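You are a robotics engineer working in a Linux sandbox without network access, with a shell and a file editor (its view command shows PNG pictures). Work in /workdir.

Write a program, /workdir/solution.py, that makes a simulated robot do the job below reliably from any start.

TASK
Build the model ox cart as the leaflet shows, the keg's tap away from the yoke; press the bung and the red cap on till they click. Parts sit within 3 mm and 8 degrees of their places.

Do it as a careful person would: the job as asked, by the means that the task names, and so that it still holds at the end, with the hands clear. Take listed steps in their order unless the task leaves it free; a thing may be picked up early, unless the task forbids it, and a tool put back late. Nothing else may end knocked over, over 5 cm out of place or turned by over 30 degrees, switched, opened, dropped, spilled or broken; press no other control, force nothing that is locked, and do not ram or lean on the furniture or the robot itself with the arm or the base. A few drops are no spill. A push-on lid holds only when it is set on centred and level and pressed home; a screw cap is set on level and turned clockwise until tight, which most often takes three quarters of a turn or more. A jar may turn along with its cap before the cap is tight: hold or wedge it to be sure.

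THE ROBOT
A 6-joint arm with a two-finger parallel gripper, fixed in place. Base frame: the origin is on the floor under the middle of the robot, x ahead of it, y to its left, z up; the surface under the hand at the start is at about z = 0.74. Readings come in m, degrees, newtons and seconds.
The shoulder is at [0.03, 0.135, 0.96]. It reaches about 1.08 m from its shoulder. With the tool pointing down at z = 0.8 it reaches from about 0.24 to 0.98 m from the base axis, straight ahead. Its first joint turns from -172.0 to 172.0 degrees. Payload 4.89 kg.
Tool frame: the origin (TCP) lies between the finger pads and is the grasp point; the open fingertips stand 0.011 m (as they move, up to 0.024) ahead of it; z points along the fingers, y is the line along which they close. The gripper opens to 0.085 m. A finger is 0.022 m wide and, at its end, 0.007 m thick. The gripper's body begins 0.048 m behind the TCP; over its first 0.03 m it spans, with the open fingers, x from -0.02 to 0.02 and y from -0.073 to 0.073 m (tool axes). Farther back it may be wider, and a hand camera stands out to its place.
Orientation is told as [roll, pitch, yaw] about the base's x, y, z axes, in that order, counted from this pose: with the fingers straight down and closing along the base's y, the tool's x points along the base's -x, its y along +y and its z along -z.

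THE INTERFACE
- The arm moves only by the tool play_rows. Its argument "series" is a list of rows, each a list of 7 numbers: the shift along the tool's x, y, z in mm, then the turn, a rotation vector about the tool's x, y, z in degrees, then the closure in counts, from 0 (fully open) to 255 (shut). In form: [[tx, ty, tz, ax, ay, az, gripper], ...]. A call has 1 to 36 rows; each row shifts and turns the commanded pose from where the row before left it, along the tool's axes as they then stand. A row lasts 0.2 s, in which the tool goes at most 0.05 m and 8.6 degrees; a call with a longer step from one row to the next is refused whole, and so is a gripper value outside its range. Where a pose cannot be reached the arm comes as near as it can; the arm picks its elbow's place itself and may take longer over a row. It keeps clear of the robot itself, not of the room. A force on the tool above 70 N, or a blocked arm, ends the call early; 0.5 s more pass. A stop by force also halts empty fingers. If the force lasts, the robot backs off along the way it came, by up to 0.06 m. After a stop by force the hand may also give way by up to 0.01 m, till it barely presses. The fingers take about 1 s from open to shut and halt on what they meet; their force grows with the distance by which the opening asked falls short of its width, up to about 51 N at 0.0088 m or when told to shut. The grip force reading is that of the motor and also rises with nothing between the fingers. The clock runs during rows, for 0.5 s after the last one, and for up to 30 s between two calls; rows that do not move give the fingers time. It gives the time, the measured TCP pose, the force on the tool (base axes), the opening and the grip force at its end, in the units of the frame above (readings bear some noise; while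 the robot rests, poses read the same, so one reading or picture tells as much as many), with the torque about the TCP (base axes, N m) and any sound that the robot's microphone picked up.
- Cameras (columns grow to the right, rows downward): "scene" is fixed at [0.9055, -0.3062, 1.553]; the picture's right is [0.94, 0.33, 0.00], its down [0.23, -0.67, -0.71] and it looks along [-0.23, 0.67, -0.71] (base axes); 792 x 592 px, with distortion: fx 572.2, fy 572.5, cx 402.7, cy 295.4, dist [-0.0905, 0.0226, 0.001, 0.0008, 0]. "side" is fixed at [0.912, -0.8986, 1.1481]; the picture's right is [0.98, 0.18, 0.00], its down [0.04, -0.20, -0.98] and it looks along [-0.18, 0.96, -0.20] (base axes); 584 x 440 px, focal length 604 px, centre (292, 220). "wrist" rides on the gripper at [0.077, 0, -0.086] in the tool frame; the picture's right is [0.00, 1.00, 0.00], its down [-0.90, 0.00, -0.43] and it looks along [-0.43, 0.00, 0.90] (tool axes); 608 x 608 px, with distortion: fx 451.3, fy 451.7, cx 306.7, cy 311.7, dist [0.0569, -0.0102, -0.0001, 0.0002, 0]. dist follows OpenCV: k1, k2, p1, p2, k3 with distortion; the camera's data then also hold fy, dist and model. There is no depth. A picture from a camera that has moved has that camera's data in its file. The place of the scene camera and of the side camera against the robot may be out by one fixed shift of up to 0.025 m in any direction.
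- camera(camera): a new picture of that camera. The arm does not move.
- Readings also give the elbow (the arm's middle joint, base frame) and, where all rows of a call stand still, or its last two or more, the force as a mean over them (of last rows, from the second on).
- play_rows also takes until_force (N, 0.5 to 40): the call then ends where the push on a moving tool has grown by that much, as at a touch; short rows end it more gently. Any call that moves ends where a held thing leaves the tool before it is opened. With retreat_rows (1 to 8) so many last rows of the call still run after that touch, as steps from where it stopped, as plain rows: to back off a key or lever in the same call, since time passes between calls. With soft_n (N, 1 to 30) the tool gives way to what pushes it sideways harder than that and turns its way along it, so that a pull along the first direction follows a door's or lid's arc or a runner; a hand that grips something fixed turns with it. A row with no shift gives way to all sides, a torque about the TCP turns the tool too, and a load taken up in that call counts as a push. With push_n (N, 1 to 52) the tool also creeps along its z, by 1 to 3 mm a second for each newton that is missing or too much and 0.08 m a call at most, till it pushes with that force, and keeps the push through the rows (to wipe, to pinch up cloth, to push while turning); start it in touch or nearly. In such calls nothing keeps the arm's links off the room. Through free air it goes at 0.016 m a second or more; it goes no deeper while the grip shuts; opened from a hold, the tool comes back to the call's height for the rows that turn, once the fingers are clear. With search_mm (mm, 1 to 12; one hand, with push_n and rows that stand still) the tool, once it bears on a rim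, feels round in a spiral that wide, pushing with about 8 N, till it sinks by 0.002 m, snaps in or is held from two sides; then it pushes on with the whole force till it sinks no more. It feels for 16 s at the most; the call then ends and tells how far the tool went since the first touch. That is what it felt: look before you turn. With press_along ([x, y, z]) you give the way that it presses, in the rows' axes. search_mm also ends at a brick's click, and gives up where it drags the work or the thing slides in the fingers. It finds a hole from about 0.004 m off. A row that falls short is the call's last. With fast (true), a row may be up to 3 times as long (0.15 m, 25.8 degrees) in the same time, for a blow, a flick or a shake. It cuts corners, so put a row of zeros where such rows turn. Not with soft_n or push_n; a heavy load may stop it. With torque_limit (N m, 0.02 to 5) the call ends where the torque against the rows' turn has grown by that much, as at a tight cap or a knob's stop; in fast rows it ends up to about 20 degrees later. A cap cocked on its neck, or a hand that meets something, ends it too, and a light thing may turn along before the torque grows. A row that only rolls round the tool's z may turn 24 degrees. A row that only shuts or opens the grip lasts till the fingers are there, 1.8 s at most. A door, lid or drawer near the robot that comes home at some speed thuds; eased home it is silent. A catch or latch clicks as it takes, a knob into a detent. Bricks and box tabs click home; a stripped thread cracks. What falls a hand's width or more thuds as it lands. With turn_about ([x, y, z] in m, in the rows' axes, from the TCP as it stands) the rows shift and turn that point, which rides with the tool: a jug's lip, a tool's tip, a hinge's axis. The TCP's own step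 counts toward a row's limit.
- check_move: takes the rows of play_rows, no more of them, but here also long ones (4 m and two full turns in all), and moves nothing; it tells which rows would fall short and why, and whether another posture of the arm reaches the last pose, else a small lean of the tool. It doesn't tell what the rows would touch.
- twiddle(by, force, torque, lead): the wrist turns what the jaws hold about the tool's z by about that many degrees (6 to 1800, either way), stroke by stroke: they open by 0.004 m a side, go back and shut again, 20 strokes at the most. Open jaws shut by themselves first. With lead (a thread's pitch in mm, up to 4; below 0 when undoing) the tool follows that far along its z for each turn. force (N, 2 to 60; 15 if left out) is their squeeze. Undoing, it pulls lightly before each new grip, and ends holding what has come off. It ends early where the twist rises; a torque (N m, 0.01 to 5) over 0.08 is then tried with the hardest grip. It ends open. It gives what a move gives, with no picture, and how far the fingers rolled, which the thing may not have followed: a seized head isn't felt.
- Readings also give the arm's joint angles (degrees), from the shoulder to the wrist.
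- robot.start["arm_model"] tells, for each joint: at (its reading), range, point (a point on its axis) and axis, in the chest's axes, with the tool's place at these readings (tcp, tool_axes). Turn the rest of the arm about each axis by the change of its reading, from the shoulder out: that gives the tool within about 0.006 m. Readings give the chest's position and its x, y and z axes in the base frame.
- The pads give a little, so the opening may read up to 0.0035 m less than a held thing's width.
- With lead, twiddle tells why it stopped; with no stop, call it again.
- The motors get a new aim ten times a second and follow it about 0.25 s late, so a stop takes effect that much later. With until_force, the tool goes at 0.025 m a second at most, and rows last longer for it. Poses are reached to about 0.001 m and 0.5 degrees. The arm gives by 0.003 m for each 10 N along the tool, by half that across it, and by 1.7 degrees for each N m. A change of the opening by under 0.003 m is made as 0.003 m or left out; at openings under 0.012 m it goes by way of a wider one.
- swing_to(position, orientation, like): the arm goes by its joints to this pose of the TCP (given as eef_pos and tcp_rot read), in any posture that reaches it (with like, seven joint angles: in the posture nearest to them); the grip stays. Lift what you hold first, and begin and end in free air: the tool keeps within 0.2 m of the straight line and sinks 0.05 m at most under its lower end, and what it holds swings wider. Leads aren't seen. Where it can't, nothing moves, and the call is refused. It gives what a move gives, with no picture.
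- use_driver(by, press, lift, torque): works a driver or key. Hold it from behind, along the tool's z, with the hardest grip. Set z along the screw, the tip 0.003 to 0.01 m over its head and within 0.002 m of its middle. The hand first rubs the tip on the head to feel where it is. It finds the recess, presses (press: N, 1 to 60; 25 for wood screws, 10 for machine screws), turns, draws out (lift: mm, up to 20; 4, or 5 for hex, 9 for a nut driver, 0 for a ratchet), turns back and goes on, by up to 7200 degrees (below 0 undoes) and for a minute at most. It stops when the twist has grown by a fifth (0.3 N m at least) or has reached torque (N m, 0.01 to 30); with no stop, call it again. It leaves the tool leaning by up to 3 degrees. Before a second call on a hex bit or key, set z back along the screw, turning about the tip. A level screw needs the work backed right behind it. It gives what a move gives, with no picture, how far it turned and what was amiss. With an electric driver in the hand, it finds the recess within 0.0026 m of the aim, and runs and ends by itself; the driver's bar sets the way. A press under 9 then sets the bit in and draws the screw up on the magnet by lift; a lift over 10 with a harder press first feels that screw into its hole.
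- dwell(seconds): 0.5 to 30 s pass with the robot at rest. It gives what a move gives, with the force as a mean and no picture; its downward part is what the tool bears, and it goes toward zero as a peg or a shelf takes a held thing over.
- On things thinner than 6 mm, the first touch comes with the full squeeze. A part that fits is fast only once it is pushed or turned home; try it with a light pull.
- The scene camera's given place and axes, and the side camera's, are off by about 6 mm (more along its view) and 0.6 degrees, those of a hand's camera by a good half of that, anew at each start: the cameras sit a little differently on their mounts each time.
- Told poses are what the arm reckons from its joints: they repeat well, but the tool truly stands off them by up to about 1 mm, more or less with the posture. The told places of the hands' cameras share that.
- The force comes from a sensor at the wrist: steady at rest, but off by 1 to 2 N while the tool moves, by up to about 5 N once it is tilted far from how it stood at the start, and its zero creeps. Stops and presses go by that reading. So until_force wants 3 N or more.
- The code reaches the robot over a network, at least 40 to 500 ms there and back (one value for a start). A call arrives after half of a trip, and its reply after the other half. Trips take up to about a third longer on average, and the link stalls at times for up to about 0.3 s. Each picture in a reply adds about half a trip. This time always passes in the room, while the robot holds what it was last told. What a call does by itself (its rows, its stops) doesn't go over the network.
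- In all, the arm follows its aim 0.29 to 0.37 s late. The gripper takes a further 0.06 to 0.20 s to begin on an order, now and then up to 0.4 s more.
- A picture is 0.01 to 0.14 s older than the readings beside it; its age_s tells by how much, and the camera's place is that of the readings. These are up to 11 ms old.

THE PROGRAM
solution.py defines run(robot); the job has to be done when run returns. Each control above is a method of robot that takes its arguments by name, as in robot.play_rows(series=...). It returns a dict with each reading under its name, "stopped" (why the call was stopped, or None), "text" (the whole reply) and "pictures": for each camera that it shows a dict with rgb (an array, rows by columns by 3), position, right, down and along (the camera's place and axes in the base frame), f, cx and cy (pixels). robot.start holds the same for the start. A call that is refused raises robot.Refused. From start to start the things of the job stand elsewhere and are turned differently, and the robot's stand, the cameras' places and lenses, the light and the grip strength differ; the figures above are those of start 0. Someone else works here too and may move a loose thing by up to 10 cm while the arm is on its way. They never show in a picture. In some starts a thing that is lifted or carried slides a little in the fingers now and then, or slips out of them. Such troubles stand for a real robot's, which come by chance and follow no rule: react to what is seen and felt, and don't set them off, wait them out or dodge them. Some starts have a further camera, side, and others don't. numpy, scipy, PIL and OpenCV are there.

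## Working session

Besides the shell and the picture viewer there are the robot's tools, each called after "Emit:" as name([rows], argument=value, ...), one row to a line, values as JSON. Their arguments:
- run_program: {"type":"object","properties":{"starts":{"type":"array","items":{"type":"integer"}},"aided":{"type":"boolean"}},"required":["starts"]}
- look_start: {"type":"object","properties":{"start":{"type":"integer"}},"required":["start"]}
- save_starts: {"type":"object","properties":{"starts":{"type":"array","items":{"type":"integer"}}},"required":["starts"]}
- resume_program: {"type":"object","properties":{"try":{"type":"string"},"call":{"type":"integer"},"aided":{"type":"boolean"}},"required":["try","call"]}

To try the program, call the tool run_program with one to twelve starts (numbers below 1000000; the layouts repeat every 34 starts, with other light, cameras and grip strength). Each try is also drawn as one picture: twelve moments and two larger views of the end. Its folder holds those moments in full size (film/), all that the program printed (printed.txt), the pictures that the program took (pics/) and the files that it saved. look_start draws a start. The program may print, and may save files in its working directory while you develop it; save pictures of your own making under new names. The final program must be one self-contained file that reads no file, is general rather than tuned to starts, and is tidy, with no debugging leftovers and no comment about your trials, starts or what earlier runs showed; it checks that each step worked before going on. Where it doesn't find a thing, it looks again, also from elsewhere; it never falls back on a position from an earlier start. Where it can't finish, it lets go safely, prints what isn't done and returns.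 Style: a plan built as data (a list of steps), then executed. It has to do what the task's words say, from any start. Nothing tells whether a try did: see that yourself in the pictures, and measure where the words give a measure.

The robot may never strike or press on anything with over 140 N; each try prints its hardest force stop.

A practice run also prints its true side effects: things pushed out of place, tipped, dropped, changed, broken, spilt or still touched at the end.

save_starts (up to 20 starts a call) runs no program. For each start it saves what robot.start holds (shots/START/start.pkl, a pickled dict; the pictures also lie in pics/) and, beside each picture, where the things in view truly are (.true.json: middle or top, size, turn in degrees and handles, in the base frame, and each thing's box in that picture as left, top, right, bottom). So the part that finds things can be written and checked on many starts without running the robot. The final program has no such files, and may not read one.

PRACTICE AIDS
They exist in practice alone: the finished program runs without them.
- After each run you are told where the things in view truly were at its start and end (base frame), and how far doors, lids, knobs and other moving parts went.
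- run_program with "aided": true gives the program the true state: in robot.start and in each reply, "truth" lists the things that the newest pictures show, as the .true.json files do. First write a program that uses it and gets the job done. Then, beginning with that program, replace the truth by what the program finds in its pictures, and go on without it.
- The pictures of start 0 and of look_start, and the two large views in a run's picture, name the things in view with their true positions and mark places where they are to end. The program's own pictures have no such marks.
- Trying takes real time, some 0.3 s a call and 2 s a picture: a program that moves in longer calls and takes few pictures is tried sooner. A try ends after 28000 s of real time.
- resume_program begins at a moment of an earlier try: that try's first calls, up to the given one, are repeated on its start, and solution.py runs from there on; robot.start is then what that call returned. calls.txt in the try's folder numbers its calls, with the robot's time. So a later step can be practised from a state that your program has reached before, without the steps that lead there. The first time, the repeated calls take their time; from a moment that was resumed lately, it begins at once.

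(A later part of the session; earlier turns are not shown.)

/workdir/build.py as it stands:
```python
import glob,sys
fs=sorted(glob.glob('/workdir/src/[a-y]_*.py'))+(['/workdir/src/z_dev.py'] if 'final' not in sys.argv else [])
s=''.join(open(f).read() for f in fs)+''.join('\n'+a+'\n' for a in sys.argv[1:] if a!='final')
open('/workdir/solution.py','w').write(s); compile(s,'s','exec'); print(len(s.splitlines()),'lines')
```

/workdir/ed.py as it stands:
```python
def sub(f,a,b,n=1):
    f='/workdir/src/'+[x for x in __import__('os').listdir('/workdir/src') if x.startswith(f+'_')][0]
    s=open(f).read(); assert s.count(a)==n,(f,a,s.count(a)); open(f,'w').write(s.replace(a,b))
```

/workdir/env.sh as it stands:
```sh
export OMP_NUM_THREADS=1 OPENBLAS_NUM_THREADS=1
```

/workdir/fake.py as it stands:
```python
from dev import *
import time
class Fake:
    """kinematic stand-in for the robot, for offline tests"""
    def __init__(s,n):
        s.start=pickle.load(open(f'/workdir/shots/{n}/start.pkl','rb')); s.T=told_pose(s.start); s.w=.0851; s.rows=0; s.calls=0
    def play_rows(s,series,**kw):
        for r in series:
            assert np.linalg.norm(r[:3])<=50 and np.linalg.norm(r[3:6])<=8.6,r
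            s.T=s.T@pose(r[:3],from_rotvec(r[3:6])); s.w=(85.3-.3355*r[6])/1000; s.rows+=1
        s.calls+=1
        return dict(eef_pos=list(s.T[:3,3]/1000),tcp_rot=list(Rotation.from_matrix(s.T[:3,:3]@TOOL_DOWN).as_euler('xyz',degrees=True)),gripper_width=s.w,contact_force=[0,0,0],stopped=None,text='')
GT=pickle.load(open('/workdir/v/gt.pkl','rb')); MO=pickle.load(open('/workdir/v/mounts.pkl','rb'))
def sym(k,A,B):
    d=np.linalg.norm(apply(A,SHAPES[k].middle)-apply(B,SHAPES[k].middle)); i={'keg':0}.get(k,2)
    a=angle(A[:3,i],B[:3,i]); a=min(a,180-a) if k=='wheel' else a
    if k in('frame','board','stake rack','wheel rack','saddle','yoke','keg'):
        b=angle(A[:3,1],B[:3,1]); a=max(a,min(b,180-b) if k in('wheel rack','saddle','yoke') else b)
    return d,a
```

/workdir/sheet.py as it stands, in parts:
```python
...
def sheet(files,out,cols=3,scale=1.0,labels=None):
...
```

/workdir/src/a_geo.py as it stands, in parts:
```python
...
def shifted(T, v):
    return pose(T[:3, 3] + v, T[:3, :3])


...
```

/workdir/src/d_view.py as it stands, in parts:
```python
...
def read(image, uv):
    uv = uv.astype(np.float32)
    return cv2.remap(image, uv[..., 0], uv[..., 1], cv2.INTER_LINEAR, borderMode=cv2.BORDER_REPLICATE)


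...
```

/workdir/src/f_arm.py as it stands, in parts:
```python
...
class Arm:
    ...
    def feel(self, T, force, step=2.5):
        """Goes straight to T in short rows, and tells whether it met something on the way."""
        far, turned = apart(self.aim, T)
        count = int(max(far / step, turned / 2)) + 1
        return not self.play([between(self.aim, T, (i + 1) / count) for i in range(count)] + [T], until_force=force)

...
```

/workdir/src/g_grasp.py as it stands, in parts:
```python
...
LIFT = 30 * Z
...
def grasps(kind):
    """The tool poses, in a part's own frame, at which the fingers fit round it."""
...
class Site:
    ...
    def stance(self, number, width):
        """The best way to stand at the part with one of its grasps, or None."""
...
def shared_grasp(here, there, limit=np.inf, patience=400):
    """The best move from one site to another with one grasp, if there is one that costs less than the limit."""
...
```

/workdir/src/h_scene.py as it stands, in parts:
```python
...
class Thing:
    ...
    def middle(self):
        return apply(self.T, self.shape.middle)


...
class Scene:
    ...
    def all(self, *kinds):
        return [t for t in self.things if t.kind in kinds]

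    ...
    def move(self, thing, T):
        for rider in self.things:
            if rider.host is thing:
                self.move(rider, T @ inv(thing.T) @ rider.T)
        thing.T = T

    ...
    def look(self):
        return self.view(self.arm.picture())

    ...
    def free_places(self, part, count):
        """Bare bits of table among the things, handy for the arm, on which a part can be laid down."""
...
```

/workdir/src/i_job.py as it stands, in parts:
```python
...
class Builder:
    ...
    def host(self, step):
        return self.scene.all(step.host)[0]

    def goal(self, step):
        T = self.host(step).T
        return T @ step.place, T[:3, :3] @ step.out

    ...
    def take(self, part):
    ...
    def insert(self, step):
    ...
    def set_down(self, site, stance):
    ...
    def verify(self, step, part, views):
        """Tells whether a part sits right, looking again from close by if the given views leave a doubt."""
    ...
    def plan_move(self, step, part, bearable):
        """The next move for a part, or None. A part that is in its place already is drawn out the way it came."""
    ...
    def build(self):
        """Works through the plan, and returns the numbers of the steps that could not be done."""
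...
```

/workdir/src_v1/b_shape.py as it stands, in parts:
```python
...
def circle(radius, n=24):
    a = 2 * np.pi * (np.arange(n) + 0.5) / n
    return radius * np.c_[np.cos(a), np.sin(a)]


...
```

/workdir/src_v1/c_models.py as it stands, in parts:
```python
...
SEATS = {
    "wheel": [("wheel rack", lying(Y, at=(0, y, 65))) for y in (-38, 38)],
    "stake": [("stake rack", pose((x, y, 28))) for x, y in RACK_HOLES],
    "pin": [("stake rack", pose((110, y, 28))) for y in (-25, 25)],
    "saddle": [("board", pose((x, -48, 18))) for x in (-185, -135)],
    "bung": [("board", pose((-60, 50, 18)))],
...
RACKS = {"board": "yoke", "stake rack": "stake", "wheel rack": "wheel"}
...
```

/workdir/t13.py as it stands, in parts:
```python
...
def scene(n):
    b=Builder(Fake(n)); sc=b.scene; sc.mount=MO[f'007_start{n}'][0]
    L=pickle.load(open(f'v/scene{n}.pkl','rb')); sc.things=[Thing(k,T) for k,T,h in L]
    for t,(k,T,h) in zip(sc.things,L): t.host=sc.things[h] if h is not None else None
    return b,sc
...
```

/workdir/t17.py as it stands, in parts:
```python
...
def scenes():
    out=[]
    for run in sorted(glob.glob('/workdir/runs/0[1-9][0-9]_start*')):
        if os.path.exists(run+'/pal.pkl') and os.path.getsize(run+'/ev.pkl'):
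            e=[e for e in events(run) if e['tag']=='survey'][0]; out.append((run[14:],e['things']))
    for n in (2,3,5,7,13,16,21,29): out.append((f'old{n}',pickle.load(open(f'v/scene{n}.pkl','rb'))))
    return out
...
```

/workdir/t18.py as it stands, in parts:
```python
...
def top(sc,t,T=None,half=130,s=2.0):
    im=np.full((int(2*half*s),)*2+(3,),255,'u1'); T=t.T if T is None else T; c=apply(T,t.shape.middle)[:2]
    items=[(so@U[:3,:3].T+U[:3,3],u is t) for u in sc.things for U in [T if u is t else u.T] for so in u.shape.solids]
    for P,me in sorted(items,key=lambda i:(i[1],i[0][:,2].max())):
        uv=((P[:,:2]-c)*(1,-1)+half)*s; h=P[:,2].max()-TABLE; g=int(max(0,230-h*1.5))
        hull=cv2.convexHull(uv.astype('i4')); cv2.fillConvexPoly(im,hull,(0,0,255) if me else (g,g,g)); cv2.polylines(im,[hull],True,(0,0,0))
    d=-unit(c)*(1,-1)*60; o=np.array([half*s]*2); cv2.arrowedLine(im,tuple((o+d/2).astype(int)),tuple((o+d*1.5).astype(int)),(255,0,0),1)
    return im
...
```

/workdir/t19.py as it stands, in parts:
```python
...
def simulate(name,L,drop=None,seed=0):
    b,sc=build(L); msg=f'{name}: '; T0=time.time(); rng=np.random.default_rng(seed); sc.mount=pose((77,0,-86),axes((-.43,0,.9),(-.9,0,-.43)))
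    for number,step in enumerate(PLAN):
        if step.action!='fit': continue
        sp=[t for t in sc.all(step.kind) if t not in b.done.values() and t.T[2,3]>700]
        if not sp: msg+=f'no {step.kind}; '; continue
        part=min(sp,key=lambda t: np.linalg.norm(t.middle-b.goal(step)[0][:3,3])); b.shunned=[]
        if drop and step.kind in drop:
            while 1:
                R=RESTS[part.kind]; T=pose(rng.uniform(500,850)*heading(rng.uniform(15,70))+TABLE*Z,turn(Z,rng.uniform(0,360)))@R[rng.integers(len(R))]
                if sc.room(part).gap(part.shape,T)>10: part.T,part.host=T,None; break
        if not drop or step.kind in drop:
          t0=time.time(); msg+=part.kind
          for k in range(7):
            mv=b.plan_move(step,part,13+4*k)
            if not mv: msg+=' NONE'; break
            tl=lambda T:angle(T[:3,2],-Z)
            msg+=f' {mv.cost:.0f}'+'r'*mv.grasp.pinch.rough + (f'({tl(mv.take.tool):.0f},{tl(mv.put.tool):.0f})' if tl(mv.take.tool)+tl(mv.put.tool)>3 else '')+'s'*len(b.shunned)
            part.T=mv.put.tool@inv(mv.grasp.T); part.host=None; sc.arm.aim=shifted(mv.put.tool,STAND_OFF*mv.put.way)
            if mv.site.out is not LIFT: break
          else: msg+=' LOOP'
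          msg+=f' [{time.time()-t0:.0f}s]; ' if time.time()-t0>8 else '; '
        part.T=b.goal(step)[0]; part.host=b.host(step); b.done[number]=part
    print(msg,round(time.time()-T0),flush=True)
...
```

```bash
cd /workdir && . ./env.sh && cat t18.py | head -30
```

```text
from t17 import *
def top(sc,t,T=None,half=130,s=2.0):
    im=np.full((int(2*half*s),)*2+(3,),255,'u1'); T=t.T if T is None else T; c=apply(T,t.shape.middle)[:2]
    items=[(so@U[:3,:3].T+U[:3,3],u is t) for u in sc.things for U in [T if u is t else u.T] for so in u.shape.solids]
    for P,me in sorted(items,key=lambda i:(i[1],i[0][:,2].max())):
        uv=((P[:,:2]-c)*(1,-1)+half)*s; h=P[:,2].max()-TABLE; g=int(max(0,230-h*1.5))
        hull=cv2.convexHull(uv.astype('i4')); cv2.fillConvexPoly(im,hull,(0,0,255) if me else (g,g,g)); cv2.polylines(im,[hull],True,(0,0,0))
    d=-unit(c)*(1,-1)*60; o=np.array([half*s]*2); cv2.arrowedLine(im,tuple((o+d/2).astype(int)),tuple((o+d*1.5).astype(int)),(255,0,0),1)
    return im
if __name__=='__main__':
    S=dict(scenes()); ims=[]; names=[]
    for name in ('old7','old29'):
        b,sc=build(S[name]); ims.append(top(sc,sc.all('bung')[0])); names.append(name)
    for name,i,T in pickle.load(open('v/fails.pkl','rb'))[:4]:
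        b,sc=build(S[name]); ims.append(top(sc,sc.things[i],T)); names.append(name)
    sheet(ims,'v/a.png',3,1,names)
```

```bash
cd /workdir && . ./env.sh && cat > t21.py <<'E'
from t18 import *
S=dict(scenes()); ims=[]
for name in sys.argv[1:]:
    b,sc=build(S[name]); t=sc.all('frame')[0]; im=top(sc,t,half=560,s=0.55); c=t.middle[:2]
    for p in sc.free_places(sc.all('pin')[0],6): cv2.circle(im,tuple((((p[:2]-c)*(1,-1)+560)*0.55).astype(int)),4,(0,160,0),-1)
    ims.append(im)
sheet(ims,'v/a.png',2,1,sys.argv[1:])
E
python t21.py old3 old21
```

```text
(no output)
```

View /workdir/v/a.png

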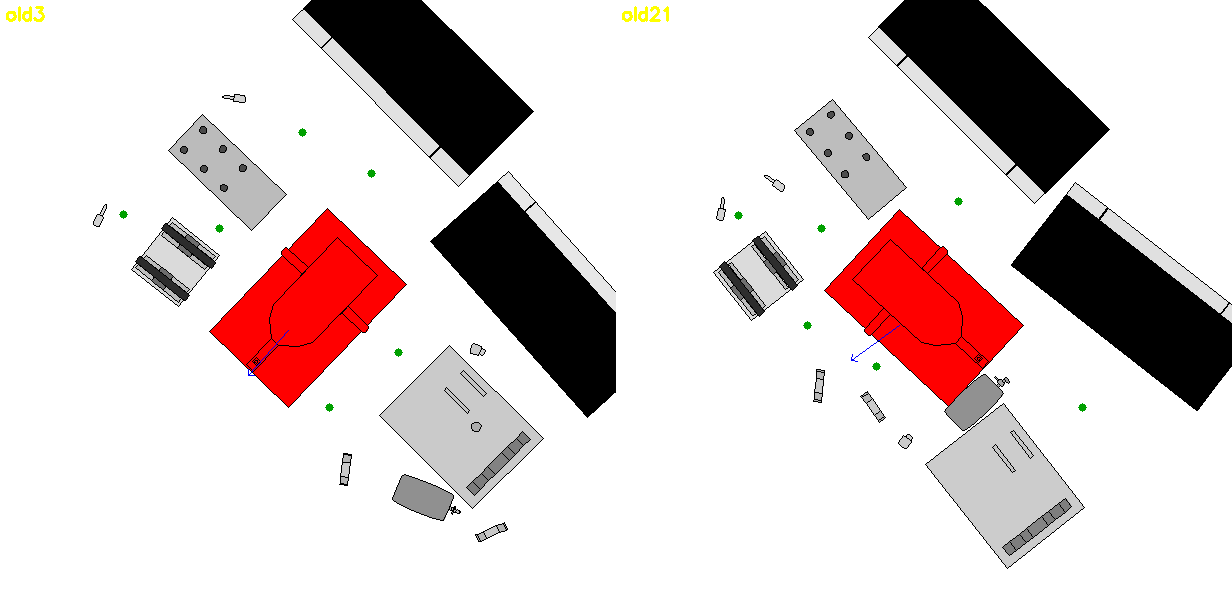

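```bash
cd /workdir && . ./env.sh && cat > e1.py <<'E'
from ed import sub
sub('g','''def shared_grasp(here, there, limit=np.inf, patience=400):
    """The best move from one site to another with one grasp, if there is one that costs less than the limit."""
    all_grasps, _, costs = grasps(here.kind)
    bounds, best = costs + here.least + there.least, None
    for number in np.argsort(bounds)[:patience]:
        if bounds[number] >= (best.cost - 0.5 if best else limit):
            break
        grasp = all_grasps[number]
        a = here.stance(number, grasp.pinch.width)
''','''def shared_grasp(here, there, limit=np.inf, patience=300):
    """The best move from one site to another with one grasp, if there is one that costs less than the limit."""
    all_grasps, _, costs = grasps(here.kind)
    bounds, best = costs + here.least + there.least, None
    for number in np.argsort(bounds):
        if bounds[number] >= (best.cost - 0.5 if best else limit) or not patience:
            break
        grasp = all_grasps[number]
        a = here.stance(number, grasp.pinch.width)
        patience -= bool(a)
''')
sub('g','for b in bounds])[:40]:','for b in bounds])[:60]:')
sub('i','lambda: scene.free_places(part, 3)','lambda: scene.free_places(part, 6)')
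sub('i','''            self.move = self.plan_move(step, part, 13 + 4 * moves)
            if not self.move:
                spares.pop(0)
                continue
            self.take(part)
            if self.move.site.out is LIFT:
                self.set_down(self.move.site, self.move.put)
                continue
            self.insert(step)
            if self.verify(step, part, [scene.look()]):
                part.host = self.host(step)
                return part
''','''            for target in [step] + self.spare_seats(step, part):
                self.move = self.plan_move(target, part, 13 + 4 * moves)
                if self.move:
                    break
            else:
                spares.pop(0)
                continue
            self.take(part)
            if self.move.site.out is LIFT:
                self.set_down(self.move.site, self.move.put)
                continue
            self.insert(target)
            if self.verify(target, part, [scene.look()]):
                part.host = self.host(target)
                if target is step:
                    return part
''')
sub('i','''    def fit(self, number, step):
''','''    def spare_seats(self, step, part):
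        """Steps that would stand a lying part up in a rack, from where it is easier to take."""
        seats = [step._replace(host=rack, place=place) for rack, place in SEATS.get(part.kind, []) if self.scene.all(rack)]
        taken = [t.T[:3, 3] for t in self.scene.all(part.kind)]
        return [seat for seat in seats if part.kind in ("pin", "bung", "stake") and not part.host
                and np.linalg.norm(taken - self.goal(seat)[0][:3, 3], axis=1).min() > 15]

    def fit(self, number, step):
''')
sub('i','''PLAY = {"frame": (1.5, 1.5, 0.2, 0.1, 0.1, 1), "keg": (0.7, 0.7, 0.3, 2, 2, 0.7)}''','''PLAY = {**dict.fromkeys(("frame", *RACKS), (1.5, 1.5, 0.2, 0.1, 0.1, 1)), "keg": (0.7, 0.7, 0.3, 2, 2, 0.7)}''')
E
python e1.py && python - <<'E'
import re
s=open('/workdir/t19.py').read()
s=s.replace('''            mv=b.plan_move(step,part,13+4*k)
''','''            for tg in [step]+b.spare_seats(step,part):
                mv=b.plan_move(tg,part,13+4*k)
                if mv: break
''').replace("            if mv.site.out is not LIFT: break\n","            if mv.site.out is not LIFT:\n                if tg is step: break\n                part.host=b.host(tg); msg+='SEAT'\n")
open('/workdir/t19.py','w').write(s)
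E
python build.py && (timeout 560 python t19.py 0 > v/t19_0.txt 2>&1 & timeout 560 python t19.py 1 > v/t19_1.txt 2>&1; wait; cat v/t19_0.txt v/t19_1.txt | sed -E 's/(stake [0-9]+; )+/S /g; s/wheel [0-9]; //g; s/saddle [0-9]; //g')
```

```text
2035 lines
010_start12: pin 10(60,30); pin 0 10(53,38); saddle 2(15,0); keg 0; bung 9(53,38); S yoke 2; cap 1;  13
011_start14: pin 0 10(60,30); pin 0 10(60,30); keg 0; bung 0 9(53,38) [10s]; S yoke 2; cap 1;  23
011_start4: pin 15(45,45); pin 8(29,30) 10(53,37); keg 0; bung 1(15,15) 9(53,37) [10s]; S yoke 2; cap 1;  23
old3: pin 11(15,0) 9(60,30); pin 11(45,45); keg 0; bung 2 9(53,38) [15s]; S stake 1(15,15); yoke 2; cap 1;  22
old7: pin 0 11(53,38); pin 13(52,37); keg 0(4,15); bung 10r(15,0) 10(45,45) [15s]; S yoke 2; cap 1;  28
old16: pin 0 10(60,30); pin 10(52,37); saddle 10(30,60) 1; keg 0; bung 9(30,60); S yoke 2; cap 1;  11
old29: pin 0 10(53,37); pin 0 9(60,30); keg 0(5,15); bung 12r(15,8) 10(53,38) [20s]; S yoke 2; cap 1;  32
011_start10: pin 11(53,37); pin 6(17,15) 10(53,38); keg 0; bung 1 9(53,37) [10s]; S yoke 2; cap 1;  19
011_start18: pin 2(15,15) 10(53,38); pin 5(15,15) 10(53,37); saddle 8(45,45) 1; keg 0; bung 2 9(53,38); S yoke 3; cap 3(15,15);  19
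old2: pin 4(15,15) 11(60,30); pin 0 10(60,30); keg 0(4,15); bung 9(30,60); S yoke 2; cap 1;  13
old5: pin 10(60,30); pin 2(15,15) 9(60,30); saddle 4(15,15); keg 4(35,34) 4(19,37) 1(27,15) 1(23,22); bung 0 9(53,37) [10s]; S yoke 2; cap 1;  24
old13: pin 0 9(60,30); pin 0 10(60,30); saddle 1(12,0); keg 0; bung 0 9(60,30) [13s]; S yoke 2; cap 2;  26
old21: pin 9(37,45)SEAT 1 [9s]; pin 10(53,37); keg 4(11,34) 1(23,23) 1(23,23); bung 9(60,30); S stake 1(15,15); S stake 1(15,15); S stake 1(15,15); yoke 2; no cap;  15
```

```bash
cd /workdir && . ./env.sh && cat > e1.py <<'E'
from ed import sub
sub('i','''        if not arm.feel(shifted(tool, -14 * Z), 4, 2) and not arm.clicked and arm.force[2] < 2:
            arm.feel(shifted(tool, -20 * Z), 4, 2)
''','''        arm.feel(shifted(tool, -17 * Z), 4, 2)
''')
E
python e1.py && python build.py && cat lg.sh rv.py
```

```text
2034 lines
#!/bin/bash
# lg.sh run from to [grep -v pattern]
f=$(ls -d runs/$(printf %03d ${1%%_*})_start$( [[ $1 == *_* ]] && echo ${1##*_} || echo '*') | head -1)/log.txt
awk -v a=$2 -v b=$3 '{n=substr($1,2)+0; if(n>=a&&n<=b)print}' $f | grep -v "feel 40 False\|feel 15 False\|${4:-zzzz}" | sed 's/array(//g; s/  */ /g; s/\[ /[/g' | cut -c1-${W:-170}
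from fake import *
def getrun(r): return sorted(glob.glob(f'/workdir/runs/{int(str(r).split("_")[0]):03d}_start{str(r).split("_")[1] if "_" in str(r) else "*"}'))[0]
def pic(run,n):
    p=pickle.load(open(f'{run}/mine/{n}.pkl','rb')); p['rgb']=cv2.imdecode(p['rgb'],1); return p
def events(run): return pickle.load(open(f'{run}/ev.pkl','rb'))
def restore(run,e):
    b=Builder(Fake(0)); sc=b.scene; sc.mount,sc.told=e['mount'],e['told']; sc.arm.opening=e['opening']
    sc.things=[Thing(k,T) for k,T,h in e['things']]
    for t,(k,T,h) in zip(sc.things,e['things']): t.host=sc.things[h] if h is not None else None
    sc.held=sc.things[e['held']] if e['held'] is not None else None; sc.in_hand=e['in_hand']
    b.done={n:sc.things[i] for n,i in e['fitted'].items()}
    if os.path.exists(f'{run}/pal.pkl'): sc.palette=pickle.load(open(f'{run}/pal.pkl','rb')).astype('f4')
    return b,sc
def overlay(sc,v,s=1.5,extra=(),box=None):
    im=cv2.resize((v.image[:,:,::-1]//32).astype("u1"),None,fx=s,fy=s,interpolation=cv2.INTER_CUBIC)
    B=sc.bodies()+([(sc.held.shape,v.tool@sc.in_hand)] if sc.held else [])+list(extra)
    for i,(S,T) in enumerate(B+[(pads_shape(round(sc.arm.opening,1)),v.tool)]):
        bl=v.blockers
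        if i==len(B): v.blockers=[]
        t=Trace(S,T,v,B[:i]+B[i+1:],count=500).search(2); v.blockers=bl
        for u,o,c in zip(t.uv,t.offset,t.contrast):
            p=(u+.5)*s-.5; cv2.circle(im,(int(p[0]*16),int(p[1]*16)),11,(0,255,0) if abs(o)<1 and c>.05 else (255,0,255),-1,cv2.LINE_AA,4)
    if box: im=im[int(box[1]*s):int(box[3]*s),int(box[0]*s):int(box[2]*s)]
    return im
if __name__=='__main__':
    run=getrun(sys.argv[1]); E=events(run); ims=[]; s=float(os.environ.get('S',1.2)); box=eval(os.environ.get('BOX','None'))
    for n in map(int,sys.argv[2:]):
        m=min([e['pic'] for e in E if e['pic']>=n] or [E[-1]['pic']]); e=[e for e in E if e['pic']==m][-1]
        b,sc=restore(run,e); v=sc.view(pic(run,n))
        ims.append(overlay(sc,v,s,[(SHAPES[e['kind']],e['T'])] if e['tag']=='spot' and e['T'] is not None else [],box) if not os.environ.get('RAW') else cv2.resize((v.image[:,:,::-1]//32).astype("u1"),None,fx=s,fy=s))
    sheet(ims,'v/a.png',int(os.environ.get('C',2 if len(ims) in (2,4) else 3)),1,sys.argv[2:])
```

Emit:
run_program(starts=[1,3,5,7,16,21,24,29], aided=true)

```text
start 1: the program ran to its end; ended at 809 s after 339 calls; force stops 0; side effects: none; picture: runs/012_start1/film.png
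truly, at the start (base frame, m): cart frame middle [0.504, 0.378, 0.803], turned 44.0 degrees; cart wheel middle [0.262, 0.492, 0.805], turned -63.0 degrees; linchpin middle [0.184, 0.772, 0.746], turned -164.0 degrees; cart wheel middle [0.33, 0.526, 0.805], turned -63.0 degrees; linchpin middle [0.184, 0.685, 0.746], turned 114.0 degrees; stake middle [0.376, 0.716, 0.799], turned -14.0 degrees; stake middle [0.424, 0.703, 0.799], turned -14.0 degrees; stake middle [0.473, 0.691, 0.799], turned -14.0 degrees; stake middle [0.364, 0.667, 0.799], turned -14.0 degrees; stake middle [0.412, 0.655, 0.799], turned -14.0 degrees; stake middle [0.461, 0.643, 0.799], turned -14.0 degrees; keg saddle middle [0.611, 0.549, 0.756], turned 76.0 degrees; keg saddle middle [0.535, 0.178, 0.756], turned -150.0 degrees; little keg middle [0.762, 0.27, 0.787], turned -45.0 degrees; yoke middle [0.831, 0.131, 0.788], turned -45.0 degrees; bung middle [0.807, 0.037, 0.749], turned 115.0 degrees
truly, at the end (base frame, m): cart frame middle [0.504, 0.378, 0.803], turned 44.0 degrees; cart wheel middle [0.518, 0.299, 0.817], turned -136.0 degrees; linchpin middle [0.535, 0.281, 0.825], turned -150.0 degrees; cart wheel middle [0.424, 0.395, 0.817], turned -135.0 degrees; linchpin middle [0.407, 0.412, 0.825], turned 45.0 degrees; stake middle [0.376, 0.716, 0.799], turned -14.0 degrees; stake middle [0.424, 0.703, 0.799], turned -14.0 degrees; stake middle [0.473, 0.691, 0.799], turned -14.0 degrees; stake middle [0.364, 0.667, 0.799], turned -14.0 degrees; stake middle [0.412, 0.655, 0.799], turned -14.0 degrees; stake middle [0.461, 0.643, 0.799], turned -14.0 degrees; keg saddle middle [0.611, 0.549, 0.756], turned 76.0 degrees; keg saddle middle [0.451, 0.327, 0.849], turned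 44.0 degrees; little keg middle [0.762, 0.27, 0.787], turned -45.0 degrees; yoke middle [0.831, 0.131, 0.788], turned -45.0 degrees; bung middle [0.807, 0.037, 0.749], turned 115.0 degrees
fit saddle: the saddle is not where it was
fit saddle: the saddle is not where it was
fit saddle: the saddle is not where it was
fit saddle: the saddle is not where it was
fit saddle: the saddle is not where it was
fit saddle: the saddle is not where it was
fit saddle: the saddle is not where it was
fit saddle: the saddle is not where it was
fit saddle: the saddle is not where it was
fit saddle: the saddle is not where it was
Not done: fit saddle, fit keg, fit bung, press bung, check cart, fit stake, fit stake, fit stake, fit stake, fit stake, fit stake, fit yoke, fit cap, press cap, check cart

start 3: the program ran to its end; ended at 2140 s after 987 calls; force stops 0; side effects: none; picture: runs/012_start3/film.png
truly, at the start (base frame, m): cart frame middle [0.485, 0.555, 0.803], turned -134.0 degrees; cart wheel middle [0.221, 0.608, 0.805], turned -38.0 degrees; linchpin middle [0.109, 0.723, 0.746], turned -27.0 degrees; cart wheel middle [0.268, 0.668, 0.805], turned -38.0 degrees; linchpin middle [0.35, 0.937, 0.746], turned 83.0 degrees; stake middle [0.294, 0.878, 0.799], turned -44.0 degrees; stake middle [0.33, 0.844, 0.799], turned -44.0 degrees; stake middle [0.366, 0.809, 0.799], turned -44.0 degrees; stake middle [0.26, 0.842, 0.799], turned -44.0 degrees; stake middle [0.296, 0.808, 0.799], turned -44.0 degrees; stake middle [0.332, 0.773, 0.799], turned -44.0 degrees; keg saddle middle [0.553, 0.262, 0.756], turned 173.0 degrees; keg saddle middle [0.819, 0.148, 0.756], turned -67.0 degrees; little keg middle [0.705, 0.206, 0.768], turned 158.0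 degrees; yoke middle [0.831, 0.272, 0.788], turned -45.0 degrees; bung middle [0.793, 0.479, 0.749], turned -18.0 degrees
truly, at the end (base frame, m): cart frame middle [0.485, 0.555, 0.803], turned -134.0 degrees; cart wheel middle [0.468, 0.634, 0.817], turned 46.0 degrees; linchpin middle [0.449, 0.651, 0.825], turned 46.0 degrees; cart wheel middle [0.565, 0.54, 0.817], turned 46.0 degrees; linchpin middle [0.582, 0.525, 0.825], turned -166.0 degrees; stake middle [0.294, 0.878, 0.799], turned -44.0 degrees; stake middle [0.33, 0.844, 0.799], turned -44.0 degrees; stake middle [0.366, 0.809, 0.799], turned -44.0 degrees; stake middle [0.26, 0.842, 0.799], turned -44.0 degrees; stake middle [0.296, 0.808, 0.799], turned -44.0 degrees; stake middle [0.332, 0.773, 0.799], turned -44.0 degrees; keg saddle middle [0.536, 0.608, 0.849], turned 46.0 degrees; keg saddle middle [0.497, 0.568, 0.849], turned -134.0 degrees; little keg middle [0.638, 0.233, 0.802], turned 10.0 degrees; yoke middle [0.831, 0.272, 0.788], turned -45.0 degrees; bung middle [0.793, 0.479, 0.749], turned -18.0 degrees
fit keg: the arm was stopped on its way
fit keg: a keg is not to be seen
fit keg: a keg is not to be seen
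fit keg: a keg is not to be seen
fit keg: a keg is not to be seen
fit keg: a keg is not to be seen
fit keg: a keg is not to be seen
fit keg: a keg is not to be seen
fit keg: a keg is not to be seen
fit keg: a keg is not to be seen
Not done: fit keg, fit bung, press bung, check cart, fit stake, fit stake, fit stake, fit stake, fit stake, fit stake, fit yoke, fit cap, press cap, check cart

start 5: the program ran to its end; ended at 1157 s after 455 calls; force stops 0; side effects: none; picture: runs/012_start5/film.png
truly, at the start (base frame, m): cart frame middle [0.576, 0.429, 0.803], turned -43.0 degrees; cart wheel middle [0.236, 0.522, 0.805], turned -44.0 degrees; linchpin middle [0.205, 0.794, 0.746], turned 34.0 degrees; cart wheel middle [0.289, 0.577, 0.805], turned -44.0 degrees; linchpin middle [0.154, 0.537, 0.746], turned -146.0 degrees; stake middle [0.311, 0.743, 0.799], turned -33.0 degrees; stake middle [0.353, 0.716, 0.799], turned -33.0 degrees; stake middle [0.395, 0.689, 0.799], turned -33.0 degrees; stake middle [0.284, 0.701, 0.799], turned -33.0 degrees; stake middle [0.326, 0.674, 0.799], turned -33.0 degrees; stake middle [0.368, 0.647, 0.799], turned -33.0 degrees; keg saddle middle [0.96, 0.185, 0.756], turned 10.0 degrees; keg saddle middle [0.701, 0.192, 0.763], turned -45.0 degrees; little keg middle [0.909, 0.3, 0.769], turned 119.0 degrees; yoke middle [0.831, 0.131, 0.788], turned -45.0 degrees; bung middle [0.669, 0.12, 0.749], turned 120.0 degrees
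truly, at the end (base frame, m): cart frame middle [0.576, 0.429, 0.803], turned -43.0 degrees; cart wheel middle [0.497, 0.411, 0.817], turned -43.0 degrees; linchpin middle [0.481, 0.392, 0.825], turned -178.0 degrees; cart wheel middle [0.589, 0.509, 0.817], turned -43.0 degrees; linchpin middle [0.605, 0.526, 0.825], turned -13.0 degrees; stake middle [0.618, 0.447, 0.875], turned -28.0 degrees; stake middle [0.571, 0.49, 0.875], turned 47.0 degrees; stake middle [0.524, 0.533, 0.875], turned -28.0 degrees; stake middle [0.562, 0.387, 0.875], turned -28.0 degrees; stake middle [0.515, 0.43, 0.875], turned 47.0 degrees; stake middle [0.468, 0.473, 0.875], turned -28.0 degrees; keg saddle middle [0.564, 0.441, 0.849], turned 137.0 degrees; keg saddle middle [0.523, 0.479, 0.849], turned 137.0 degrees; little keg middle [0.535, 0.468, 0.88], turned -43.0 degrees; yoke middle [0.675, 0.337, 0.84], turned -43.0 degrees; bung middle [0.543, 0.46, 0.913], turned -143.0 degrees
The ox cart is built.

start 7: the program ran to its end; ended at 1275 s after 507 calls; force stops 0; side effects: none; picture: runs/012_start7/film.png
truly, at the start (base frame, m): cart frame middle [0.567, 0.387, 0.803], turned -45.0 degrees; cart wheel middle [0.266, 0.491, 0.805], turned -58.0 degrees; linchpin middle [0.403, 0.348, 0.746], turned -23.0 degrees; cart wheel middle [0.331, 0.531, 0.805], turned -58.0 degrees; linchpin middle [0.651, 0.561, 0.746], turned -77.0 degrees; stake middle [0.399, 0.749, 0.799], turned -26.0 degrees; stake middle [0.444, 0.728, 0.799], turned -26.0 degrees; stake middle [0.489, 0.706, 0.799], turned -26.0 degrees; stake middle [0.377, 0.704, 0.799], turned -26.0 degrees; stake middle [0.422, 0.683, 0.799], turned -26.0 degrees; stake middle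 [0.467, 0.661, 0.799], turned -26.0 degrees; keg saddle middle [0.546, 0.21, 0.756], turned -140.0 degrees; keg saddle middle [0.604, 0.136, 0.756], turned 119.0 degrees; little keg middle [0.806, 0.31, 0.782], turned 53.0 degrees; yoke middle [0.866, 0.095, 0.788], turned -45.0 degrees; bung middle [0.689, 0.242, 0.749], turned -109.0 degrees
truly, at the end (base frame, m): cart frame middle [0.567, 0.387, 0.803], turned -45.0 degrees; cart wheel middle [0.486, 0.371, 0.817], turned -45.0 degrees; linchpin middle [0.471, 0.354, 0.825], turned 179.0 degrees; cart wheel middle [0.582, 0.466, 0.817], turned -45.0 degrees; linchpin middle [0.599, 0.484, 0.825], turned 107.0 degrees; stake middle [0.609, 0.402, 0.875], turned -20.0 degrees; stake middle [0.564, 0.449, 0.875], turned 59.0 degrees; stake middle [0.506, 0.39, 0.875], turned 10.0 degrees; stake middle [0.551, 0.345, 0.875], turned -30.0 degrees; stake middle [0.518, 0.494, 0.875], turned -30.0 degrees; stake middle [0.46, 0.435, 0.875], turned -30.0 degrees; keg saddle middle [0.515, 0.439, 0.849], turned 135.0 degrees; keg saddle middle [0.554, 0.4, 0.849], turned -45.0 degrees; little keg middle [0.526, 0.427, 0.88], turned -45.0 degrees; yoke middle [0.662, 0.292, 0.84], turned -45.0 degrees; bung middle [0.535, 0.419, 0.913], turned 122.0 degrees
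fit pin: the arm was stopped on its way
check cart: the keg is out of place
The ox cart is built.

start 16: the program ran to its end; ended at 1801 s after 929 calls; force stops 0; side effects: none; picture: runs/012_start16/film.png
truly, at the start (base frame, m): cart frame middle [0.562, 0.384, 0.803], turned -36.0 degrees; cart wheel middle [0.291, 0.496, 0.805], turned -48.0 degrees; linchpin middle [0.257, 0.384, 0.746], turned -157.0 degrees; cart wheel middle [0.347, 0.547, 0.805], turned -48.0 degrees; linchpin middle [0.511, 0.628, 0.746], turned 43.0 degrees; stake middle [0.363, 0.752, 0.799], turned -58.0 degrees; stake middle [0.39, 0.71, 0.799], turned -58.0 degrees; stake middle [0.416, 0.667, 0.799], turned -58.0 degrees; stake middle [0.321, 0.726, 0.799], turned -58.0 degrees; stake middle [0.347, 0.683, 0.799], turned -58.0 degrees; stake middle [0.374, 0.641, 0.799], turned -58.0 degrees; keg saddle middle [0.853, -0.021, 0.747], turned 57.0 degrees; keg saddle middle [0.39, 0.312, 0.756], turned -98.0 degrees; little keg middle [0.796, 0.278, 0.786], turned -124.0 degrees; yoke middle [0.907, 0.098, 0.788], turned -33.0 degrees; bung middle [0.66, 0.097, 0.749], turned 19.0 degrees
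truly, at the end (base frame, m): cart frame middle [0.562, 0.384, 0.803], turned -36.0 degrees; cart wheel middle [0.486, 0.357, 0.817], turned 144.0 degrees; linchpin middle [0.471, 0.337, 0.825], turned 170.0 degrees; cart wheel middle [0.566, 0.465, 0.817], turned 143.0 degrees; stake middle [0.363, 0.752, 0.799], turned -58.0 degrees; stake middle [0.39, 0.71, 0.799], turned -58.0 degrees; stake middle [0.499, 0.482, 0.875], turned -33.0 degrees; stake middle [0.321, 0.726, 0.799], turned -58.0 degrees; stake middle [0.348, 0.683, 0.799], turned -58.0 degrees; stake middle [0.45, 0.416, 0.875], turned -37.0 degrees; keg saddle middle [0.549, 0.394, 0.849], turned 144.0 degrees; keg saddle middle [0.503, 0.427, 0.849], turned -36.0 degrees; little keg middle [0.517, 0.417, 0.88], turned -36.0 degrees; yoke middle [0.907, 0.098, 0.788], turned -33.0 degrees; bung middle [0.527, 0.41, 0.913], turned 39.0 degrees; yoke cap middle [0.629, 0.175, 0.75], turned 48.0 degrees
fit stake: the stake is not where it was
fit stake: the stake is not where it was
fit stake: the stake is not where it was
fit stake: the stake is not where it was
fit stake: a stake is not to be seen
fit stake: a stake is not to be seen
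fit stake: the stake is not where it was
fit stake: a stake is not to be seen
fit stake: a stake is not to be seen
fit stake: the stake is not where it was
fit stake: a stake is not to be seen
fit stake: a stake is not to be seen
Not done: fit stake, fit stake, fit stake, fit stake, fit yoke, fit cap, press cap, check cart

start 21: the program ran to its end; ended at 2427 s after 1268 calls; force stops 0; side effects: none; picture: runs/012_start21/film.png
truly, at the start (base frame, m): cart frame middle [0.663, 0.481, 0.803], turned -43.0 degrees; cart wheel middle [0.333, 0.516, 0.805], turned -52.0 degrees; linchpin middle [0.295, 0.662, 0.746], turned -8.0 degrees; cart wheel middle [0.392, 0.563, 0.805], turned -52.0 degrees; linchpin middle [0.391, 0.709, 0.746], turned 53.0 degrees; stake middle [0.495, 0.833, 0.799], turned -50.0 degrees; stake middle [0.527, 0.795, 0.799], turned -50.0 degrees; stake middle [0.559, 0.756, 0.799], turned -50.0 degrees; stake middle [0.456, 0.801, 0.799], turned -50.0 degrees; stake middle [0.488, 0.762, 0.799], turned -50.0 degrees; stake middle [0.52, 0.724, 0.799], turned -50.0 degrees; keg saddle middle [0.473, 0.339, 0.756], turned -5.0 degrees; keg saddle middle [0.571, 0.301, 0.756], turned 35.0 degrees; little keg middle [0.763, 0.317, 0.769], turned -137.0 degrees; yoke middle [0.869, 0.083, 0.788], turned -52.0 degrees; bung middle [0.631, 0.239, 0.749], turned 51.0 degrees
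truly, at the end (base frame, m): cart frame middle [0.663, 0.481, 0.803], turned -43.0 degrees; cart wheel middle [0.584, 0.462, 0.817], turned -43.0 degrees; linchpin middle [0.692, 0.579, 0.825], turned -72.0 degrees; cart wheel middle [0.676, 0.561, 0.817], turned -43.0 degrees; linchpin middle [0.567, 0.445, 0.825], turned 149.0 degrees; stake middle [0.494, 0.834, 0.799], turned -51.0 degrees; stake middle [0.525, 0.795, 0.799], turned -51.0 degrees; stake middle [0.611, 0.585, 0.875], turned -19.0 degrees; stake middle [0.455, 0.802, 0.799], turned -51.0 degrees; stake middle [0.487, 0.763, 0.799], turned -51.0 degrees; stake middle [0.555, 0.525, 0.875], turned -62.0 degrees; keg saddle middle [0.65, 0.493, 0.849], turned 137.0 degrees; keg saddle middle [0.609, 0.531, 0.849], turned 137.0 degrees; little keg middle [0.622, 0.519, 0.88], turned -43.0 degrees; yoke middle [0.869, 0.083, 0.788], turned -52.0 degrees; bung middle [0.63, 0.511, 0.913], turned -122.0 degrees
fit stake: the stake is not where it was
fit stake: the stake is not where it was
fit stake: the stake is not where it was
fit stake: the stake is not where it was
fit stake: the stake is not where it was
fit stake: the stake is not where it was
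fit stake: the stake is not where it was
fit stake: the stake is not where it was
fit stake: the stake is not where it was
fit stake: a stake is not to be seen
fit stake: a stake is not to be seen
fit stake: a stake is not to be seen
fit stake: a stake is not to be seen
fit stake: a stake is not to be seen
fit stake: a stake is not to be seen
fit stake: a stake is not to be seen
Not done: fit stake, fit stake, fit stake, fit stake, fit yoke, fit cap, press cap, check cart

start 24: the program ran to its end; ended at 2272 s after 1008 calls; force stops 0; side effects: none; picture: runs/012_start24/film.png
truly, at the start (base frame, m): cart frame middle [0.668, 0.431, 0.803], turned -50.0 degrees; cart wheel middle [0.344, 0.486, 0.805], turned -44.0 degrees; linchpin middle [0.472, 0.601, 0.746], turned -63.0 degrees; cart wheel middle [0.397, 0.541, 0.805], turned -44.0 degrees; linchpin middle [0.301, 0.696, 0.746], turned 106.0 degrees; stake middle [0.484, 0.833, 0.799], turned -63.0 degrees; stake middle [0.507, 0.788, 0.799], turned -63.0 degrees; stake middle [0.53, 0.744, 0.799], turned -63.0 degrees; stake middle [0.44, 0.81, 0.799], turned -63.0 degrees; stake middle [0.462, 0.765, 0.799], turned -63.0 degrees; stake middle [0.485, 0.721, 0.799], turned -63.0 degrees; keg saddle middle [0.742, 0.197, 0.756], turned 158.0 degrees; keg saddle middle [0.742, 0.117, 0.756], turned 38.0 degrees; little keg middle [0.936, 0.319, 0.788], turned 117.0 degrees; yoke middle [1.006, 0.158, 0.788], turned -49.0 degrees; bung middle [0.806, 0.508, 0.749], turned -56.0 degrees
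truly, at the end (base frame, m): cart frame middle [0.666, 0.432, 0.803], turned -50.0 degrees; cart wheel middle [0.586, 0.423, 0.817], turned 130.0 degrees; linchpin middle [0.707, 0.525, 0.825], turned -79.0 degrees; cart wheel middle [0.689, 0.51, 0.817], turned 130.0 degrees; linchpin middle [0.568, 0.408, 0.825], turned -96.0 degrees; stake middle [0.484, 0.832, 0.799], turned -63.0 degrees; stake middle [0.507, 0.788, 0.799], turned -63.0 degrees; stake middle [0.628, 0.542, 0.875], turned -43.0 degrees; stake middle [0.44, 0.809, 0.799], turned -63.0 degrees; stake middle [0.463, 0.765, 0.799], turned -63.0 degrees; stake middle [0.565, 0.49, 0.875], turned -16.0 degrees; keg saddle middle [0.62, 0.488, 0.849], turned -50.0 degrees; keg saddle middle [0.655, 0.446, 0.849], turned -50.0 degrees; little keg middle [0.63, 0.476, 0.88], turned -50.0 degrees; yoke middle [1.006, 0.158, 0.788], turned -49.0 degrees; bung middle [0.638, 0.467, 0.913], turned -65.0 degrees
fit pin: the pin did not come along
fit stake: the stake is not where it was
fit stake: the stake is not where it was
fit stake: the stake is not where it was
fit stake: the stake is not where it was
fit stake: the stake is not where it was
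fit stake: the stake is not where it was
fit stake: the stake is not where it was
fit stake: the stake is not where it was
fit stake: the stake is not where it was
fit stake: the stake is not where it was
fit stake: the stake is not where it was
fit stake: the stake is not where it was
fit stake: the stake is not where it was
fit stake: the stake is not where it was
fit stake: the stake is not where it was
fit stake: the stake is not where it was
fit stake: the stake is not where it was
fit stake: the stake is not where it was
fit stake: the stake is not where it was
fit stake: the stake is not where it was
fit stake: the stake is not where it was
fit stake: the stake is not where it was
fit stake: the stake is not where it was
fit stake: the stake is not where it was
fit stake: the stake is not where it was
fit stake: the stake is not where it was
fit stake: the stake is not where it was
Not done: fit stake, fit stake, fit stake, fit stake, fit yoke, fit cap, press cap, check cart

start 29: the program ran to its end; ended at 1229 s after 506 calls; force stops 0; side effects: none; picture: runs/012_start29/film.png
truly, at the start (base frame, m): cart frame middle [0.562, 0.379, 0.803], turned -45.0 degrees; cart wheel middle [0.282, 0.466, 0.805], turned -36.0 degrees; linchpin middle [0.245, 0.408, 0.746], turned 79.0 degrees; cart wheel middle [0.326, 0.528, 0.805], turned -36.0 degrees; linchpin middle [0.413, 0.307, 0.746], turned 152.0 degrees; stake middle [0.464, 0.783, 0.799], turned -71.0 degrees; stake middle [0.48, 0.735, 0.799], turned -71.0 degrees; stake middle [0.496, 0.688, 0.799], turned -71.0 degrees; stake middle [0.417, 0.767, 0.799], turned -71.0 degrees; stake middle [0.433, 0.719, 0.799], turned -71.0 degrees; stake middle [0.449, 0.672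, 0.799], turned -71.0 degrees; keg saddle middle [0.676, 0.521, 0.756], turned 78.0 degrees; keg saddle middle [0.541, 0.122, 0.756], turned -110.0 degrees; little keg middle [0.75, 0.067, 0.784], turned -134.0 degrees; yoke middle [0.866, 0.096, 0.788], turned -45.0 degrees; bung middle [0.739, 0.294, 0.749], turned -177.0 degrees
truly, at the end (base frame, m): cart frame middle [0.562, 0.379, 0.803], turned -45.0 degrees; cart wheel middle [0.483, 0.363, 0.817], turned -45.0 degrees; linchpin middle [0.466, 0.345, 0.825], turned -104.0 degrees; cart wheel middle [0.577, 0.458, 0.817], turned 135.0 degrees; linchpin middle [0.595, 0.476, 0.825], turned 1.0 degrees; stake middle [0.464, 0.783, 0.799], turned -71.0 degrees; stake middle [0.48, 0.735, 0.799], turned -71.0 degrees; stake middle [0.496, 0.688, 0.799], turned -71.0 degrees; stake middle [0.417, 0.767, 0.799], turned -71.0 degrees; stake middle [0.433, 0.719, 0.799], turned -71.0 degrees; stake middle [0.449, 0.672, 0.799], turned -71.0 degrees; keg saddle middle [0.511, 0.43, 0.849], turned -45.0 degrees; keg saddle middle [0.55, 0.392, 0.849], turned 135.0 degrees; little keg middle [0.523, 0.419, 0.88], turned -45.0 degrees; yoke middle [0.866, 0.096, 0.788], turned -45.0 degrees; bung middle [0.532, 0.41, 0.913], turned -44.0 degrees
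fit pin: the pin is not where it was
fit stake: the stake is not where it was
fit stake: the stake is not where it was
fit stake: the stake is not where it was
fit stake: the stake is not where it was
fit stake: the stake is not where it was
fit stake: the stake is not where it was
fit stake: the stake is not where it was
fit stake: the stake is not where it was
fit stake: the stake is not where it was
fit stake: the stake is not where it was
Not done: fit stake, fit stake, fit stake, fit stake, fit stake, fit stake, fit yoke, fit cap, press cap, check cart
```

```bash
cd /workdir && ls runs/012_start5 runs/012_start5/film && for s in 29 24; do n=$(grep -m1 "PRINT fit stake" runs/012_start$s/log.txt | sed 's/\[\([0-9]*\).*/\1/'); echo "== $s $n"; W=150 ./lg.sh 012_$s $((n-6)) $((n+22)); done; n=$(grep -m1 "PRINT fit saddle" runs/012_start1/log.txt | sed 's/\[\([0-9]*\).*/\1/'); echo == 1;  W=150 ./lg.sh 012_1 $((n-10)) $((n+12))
```

```text
runs/012_start5:
calls.txt
ev.pkl
film
film.png
log.txt
mine
pal.pkl
pics
printed.txt
solution.py

runs/012_start5/film:
00_0s.png
01_34s.png
02_67s.png
03_138s.png
04_200s.png
05_259s.png
06_380s.png
07_471s.png
08_671s.png
09_921s.png
10_1025s.png
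11_1157s.png
== 29 300
== 24 400
== 1ls: cannot access 'runs/010_start29': No such file or directory
awk: fatal: cannot open file `/log.txt' for reading: No such file or directory
ls: cannot access 'runs/010_start24': No such file or directory
awk: fatal: cannot open file `/log.txt' for reading: No such file or directory
ls: cannot access 'runs/010_start1': No such file or directory
awk: fatal: cannot open file `/log.txt' for reading: No such file or directory
```

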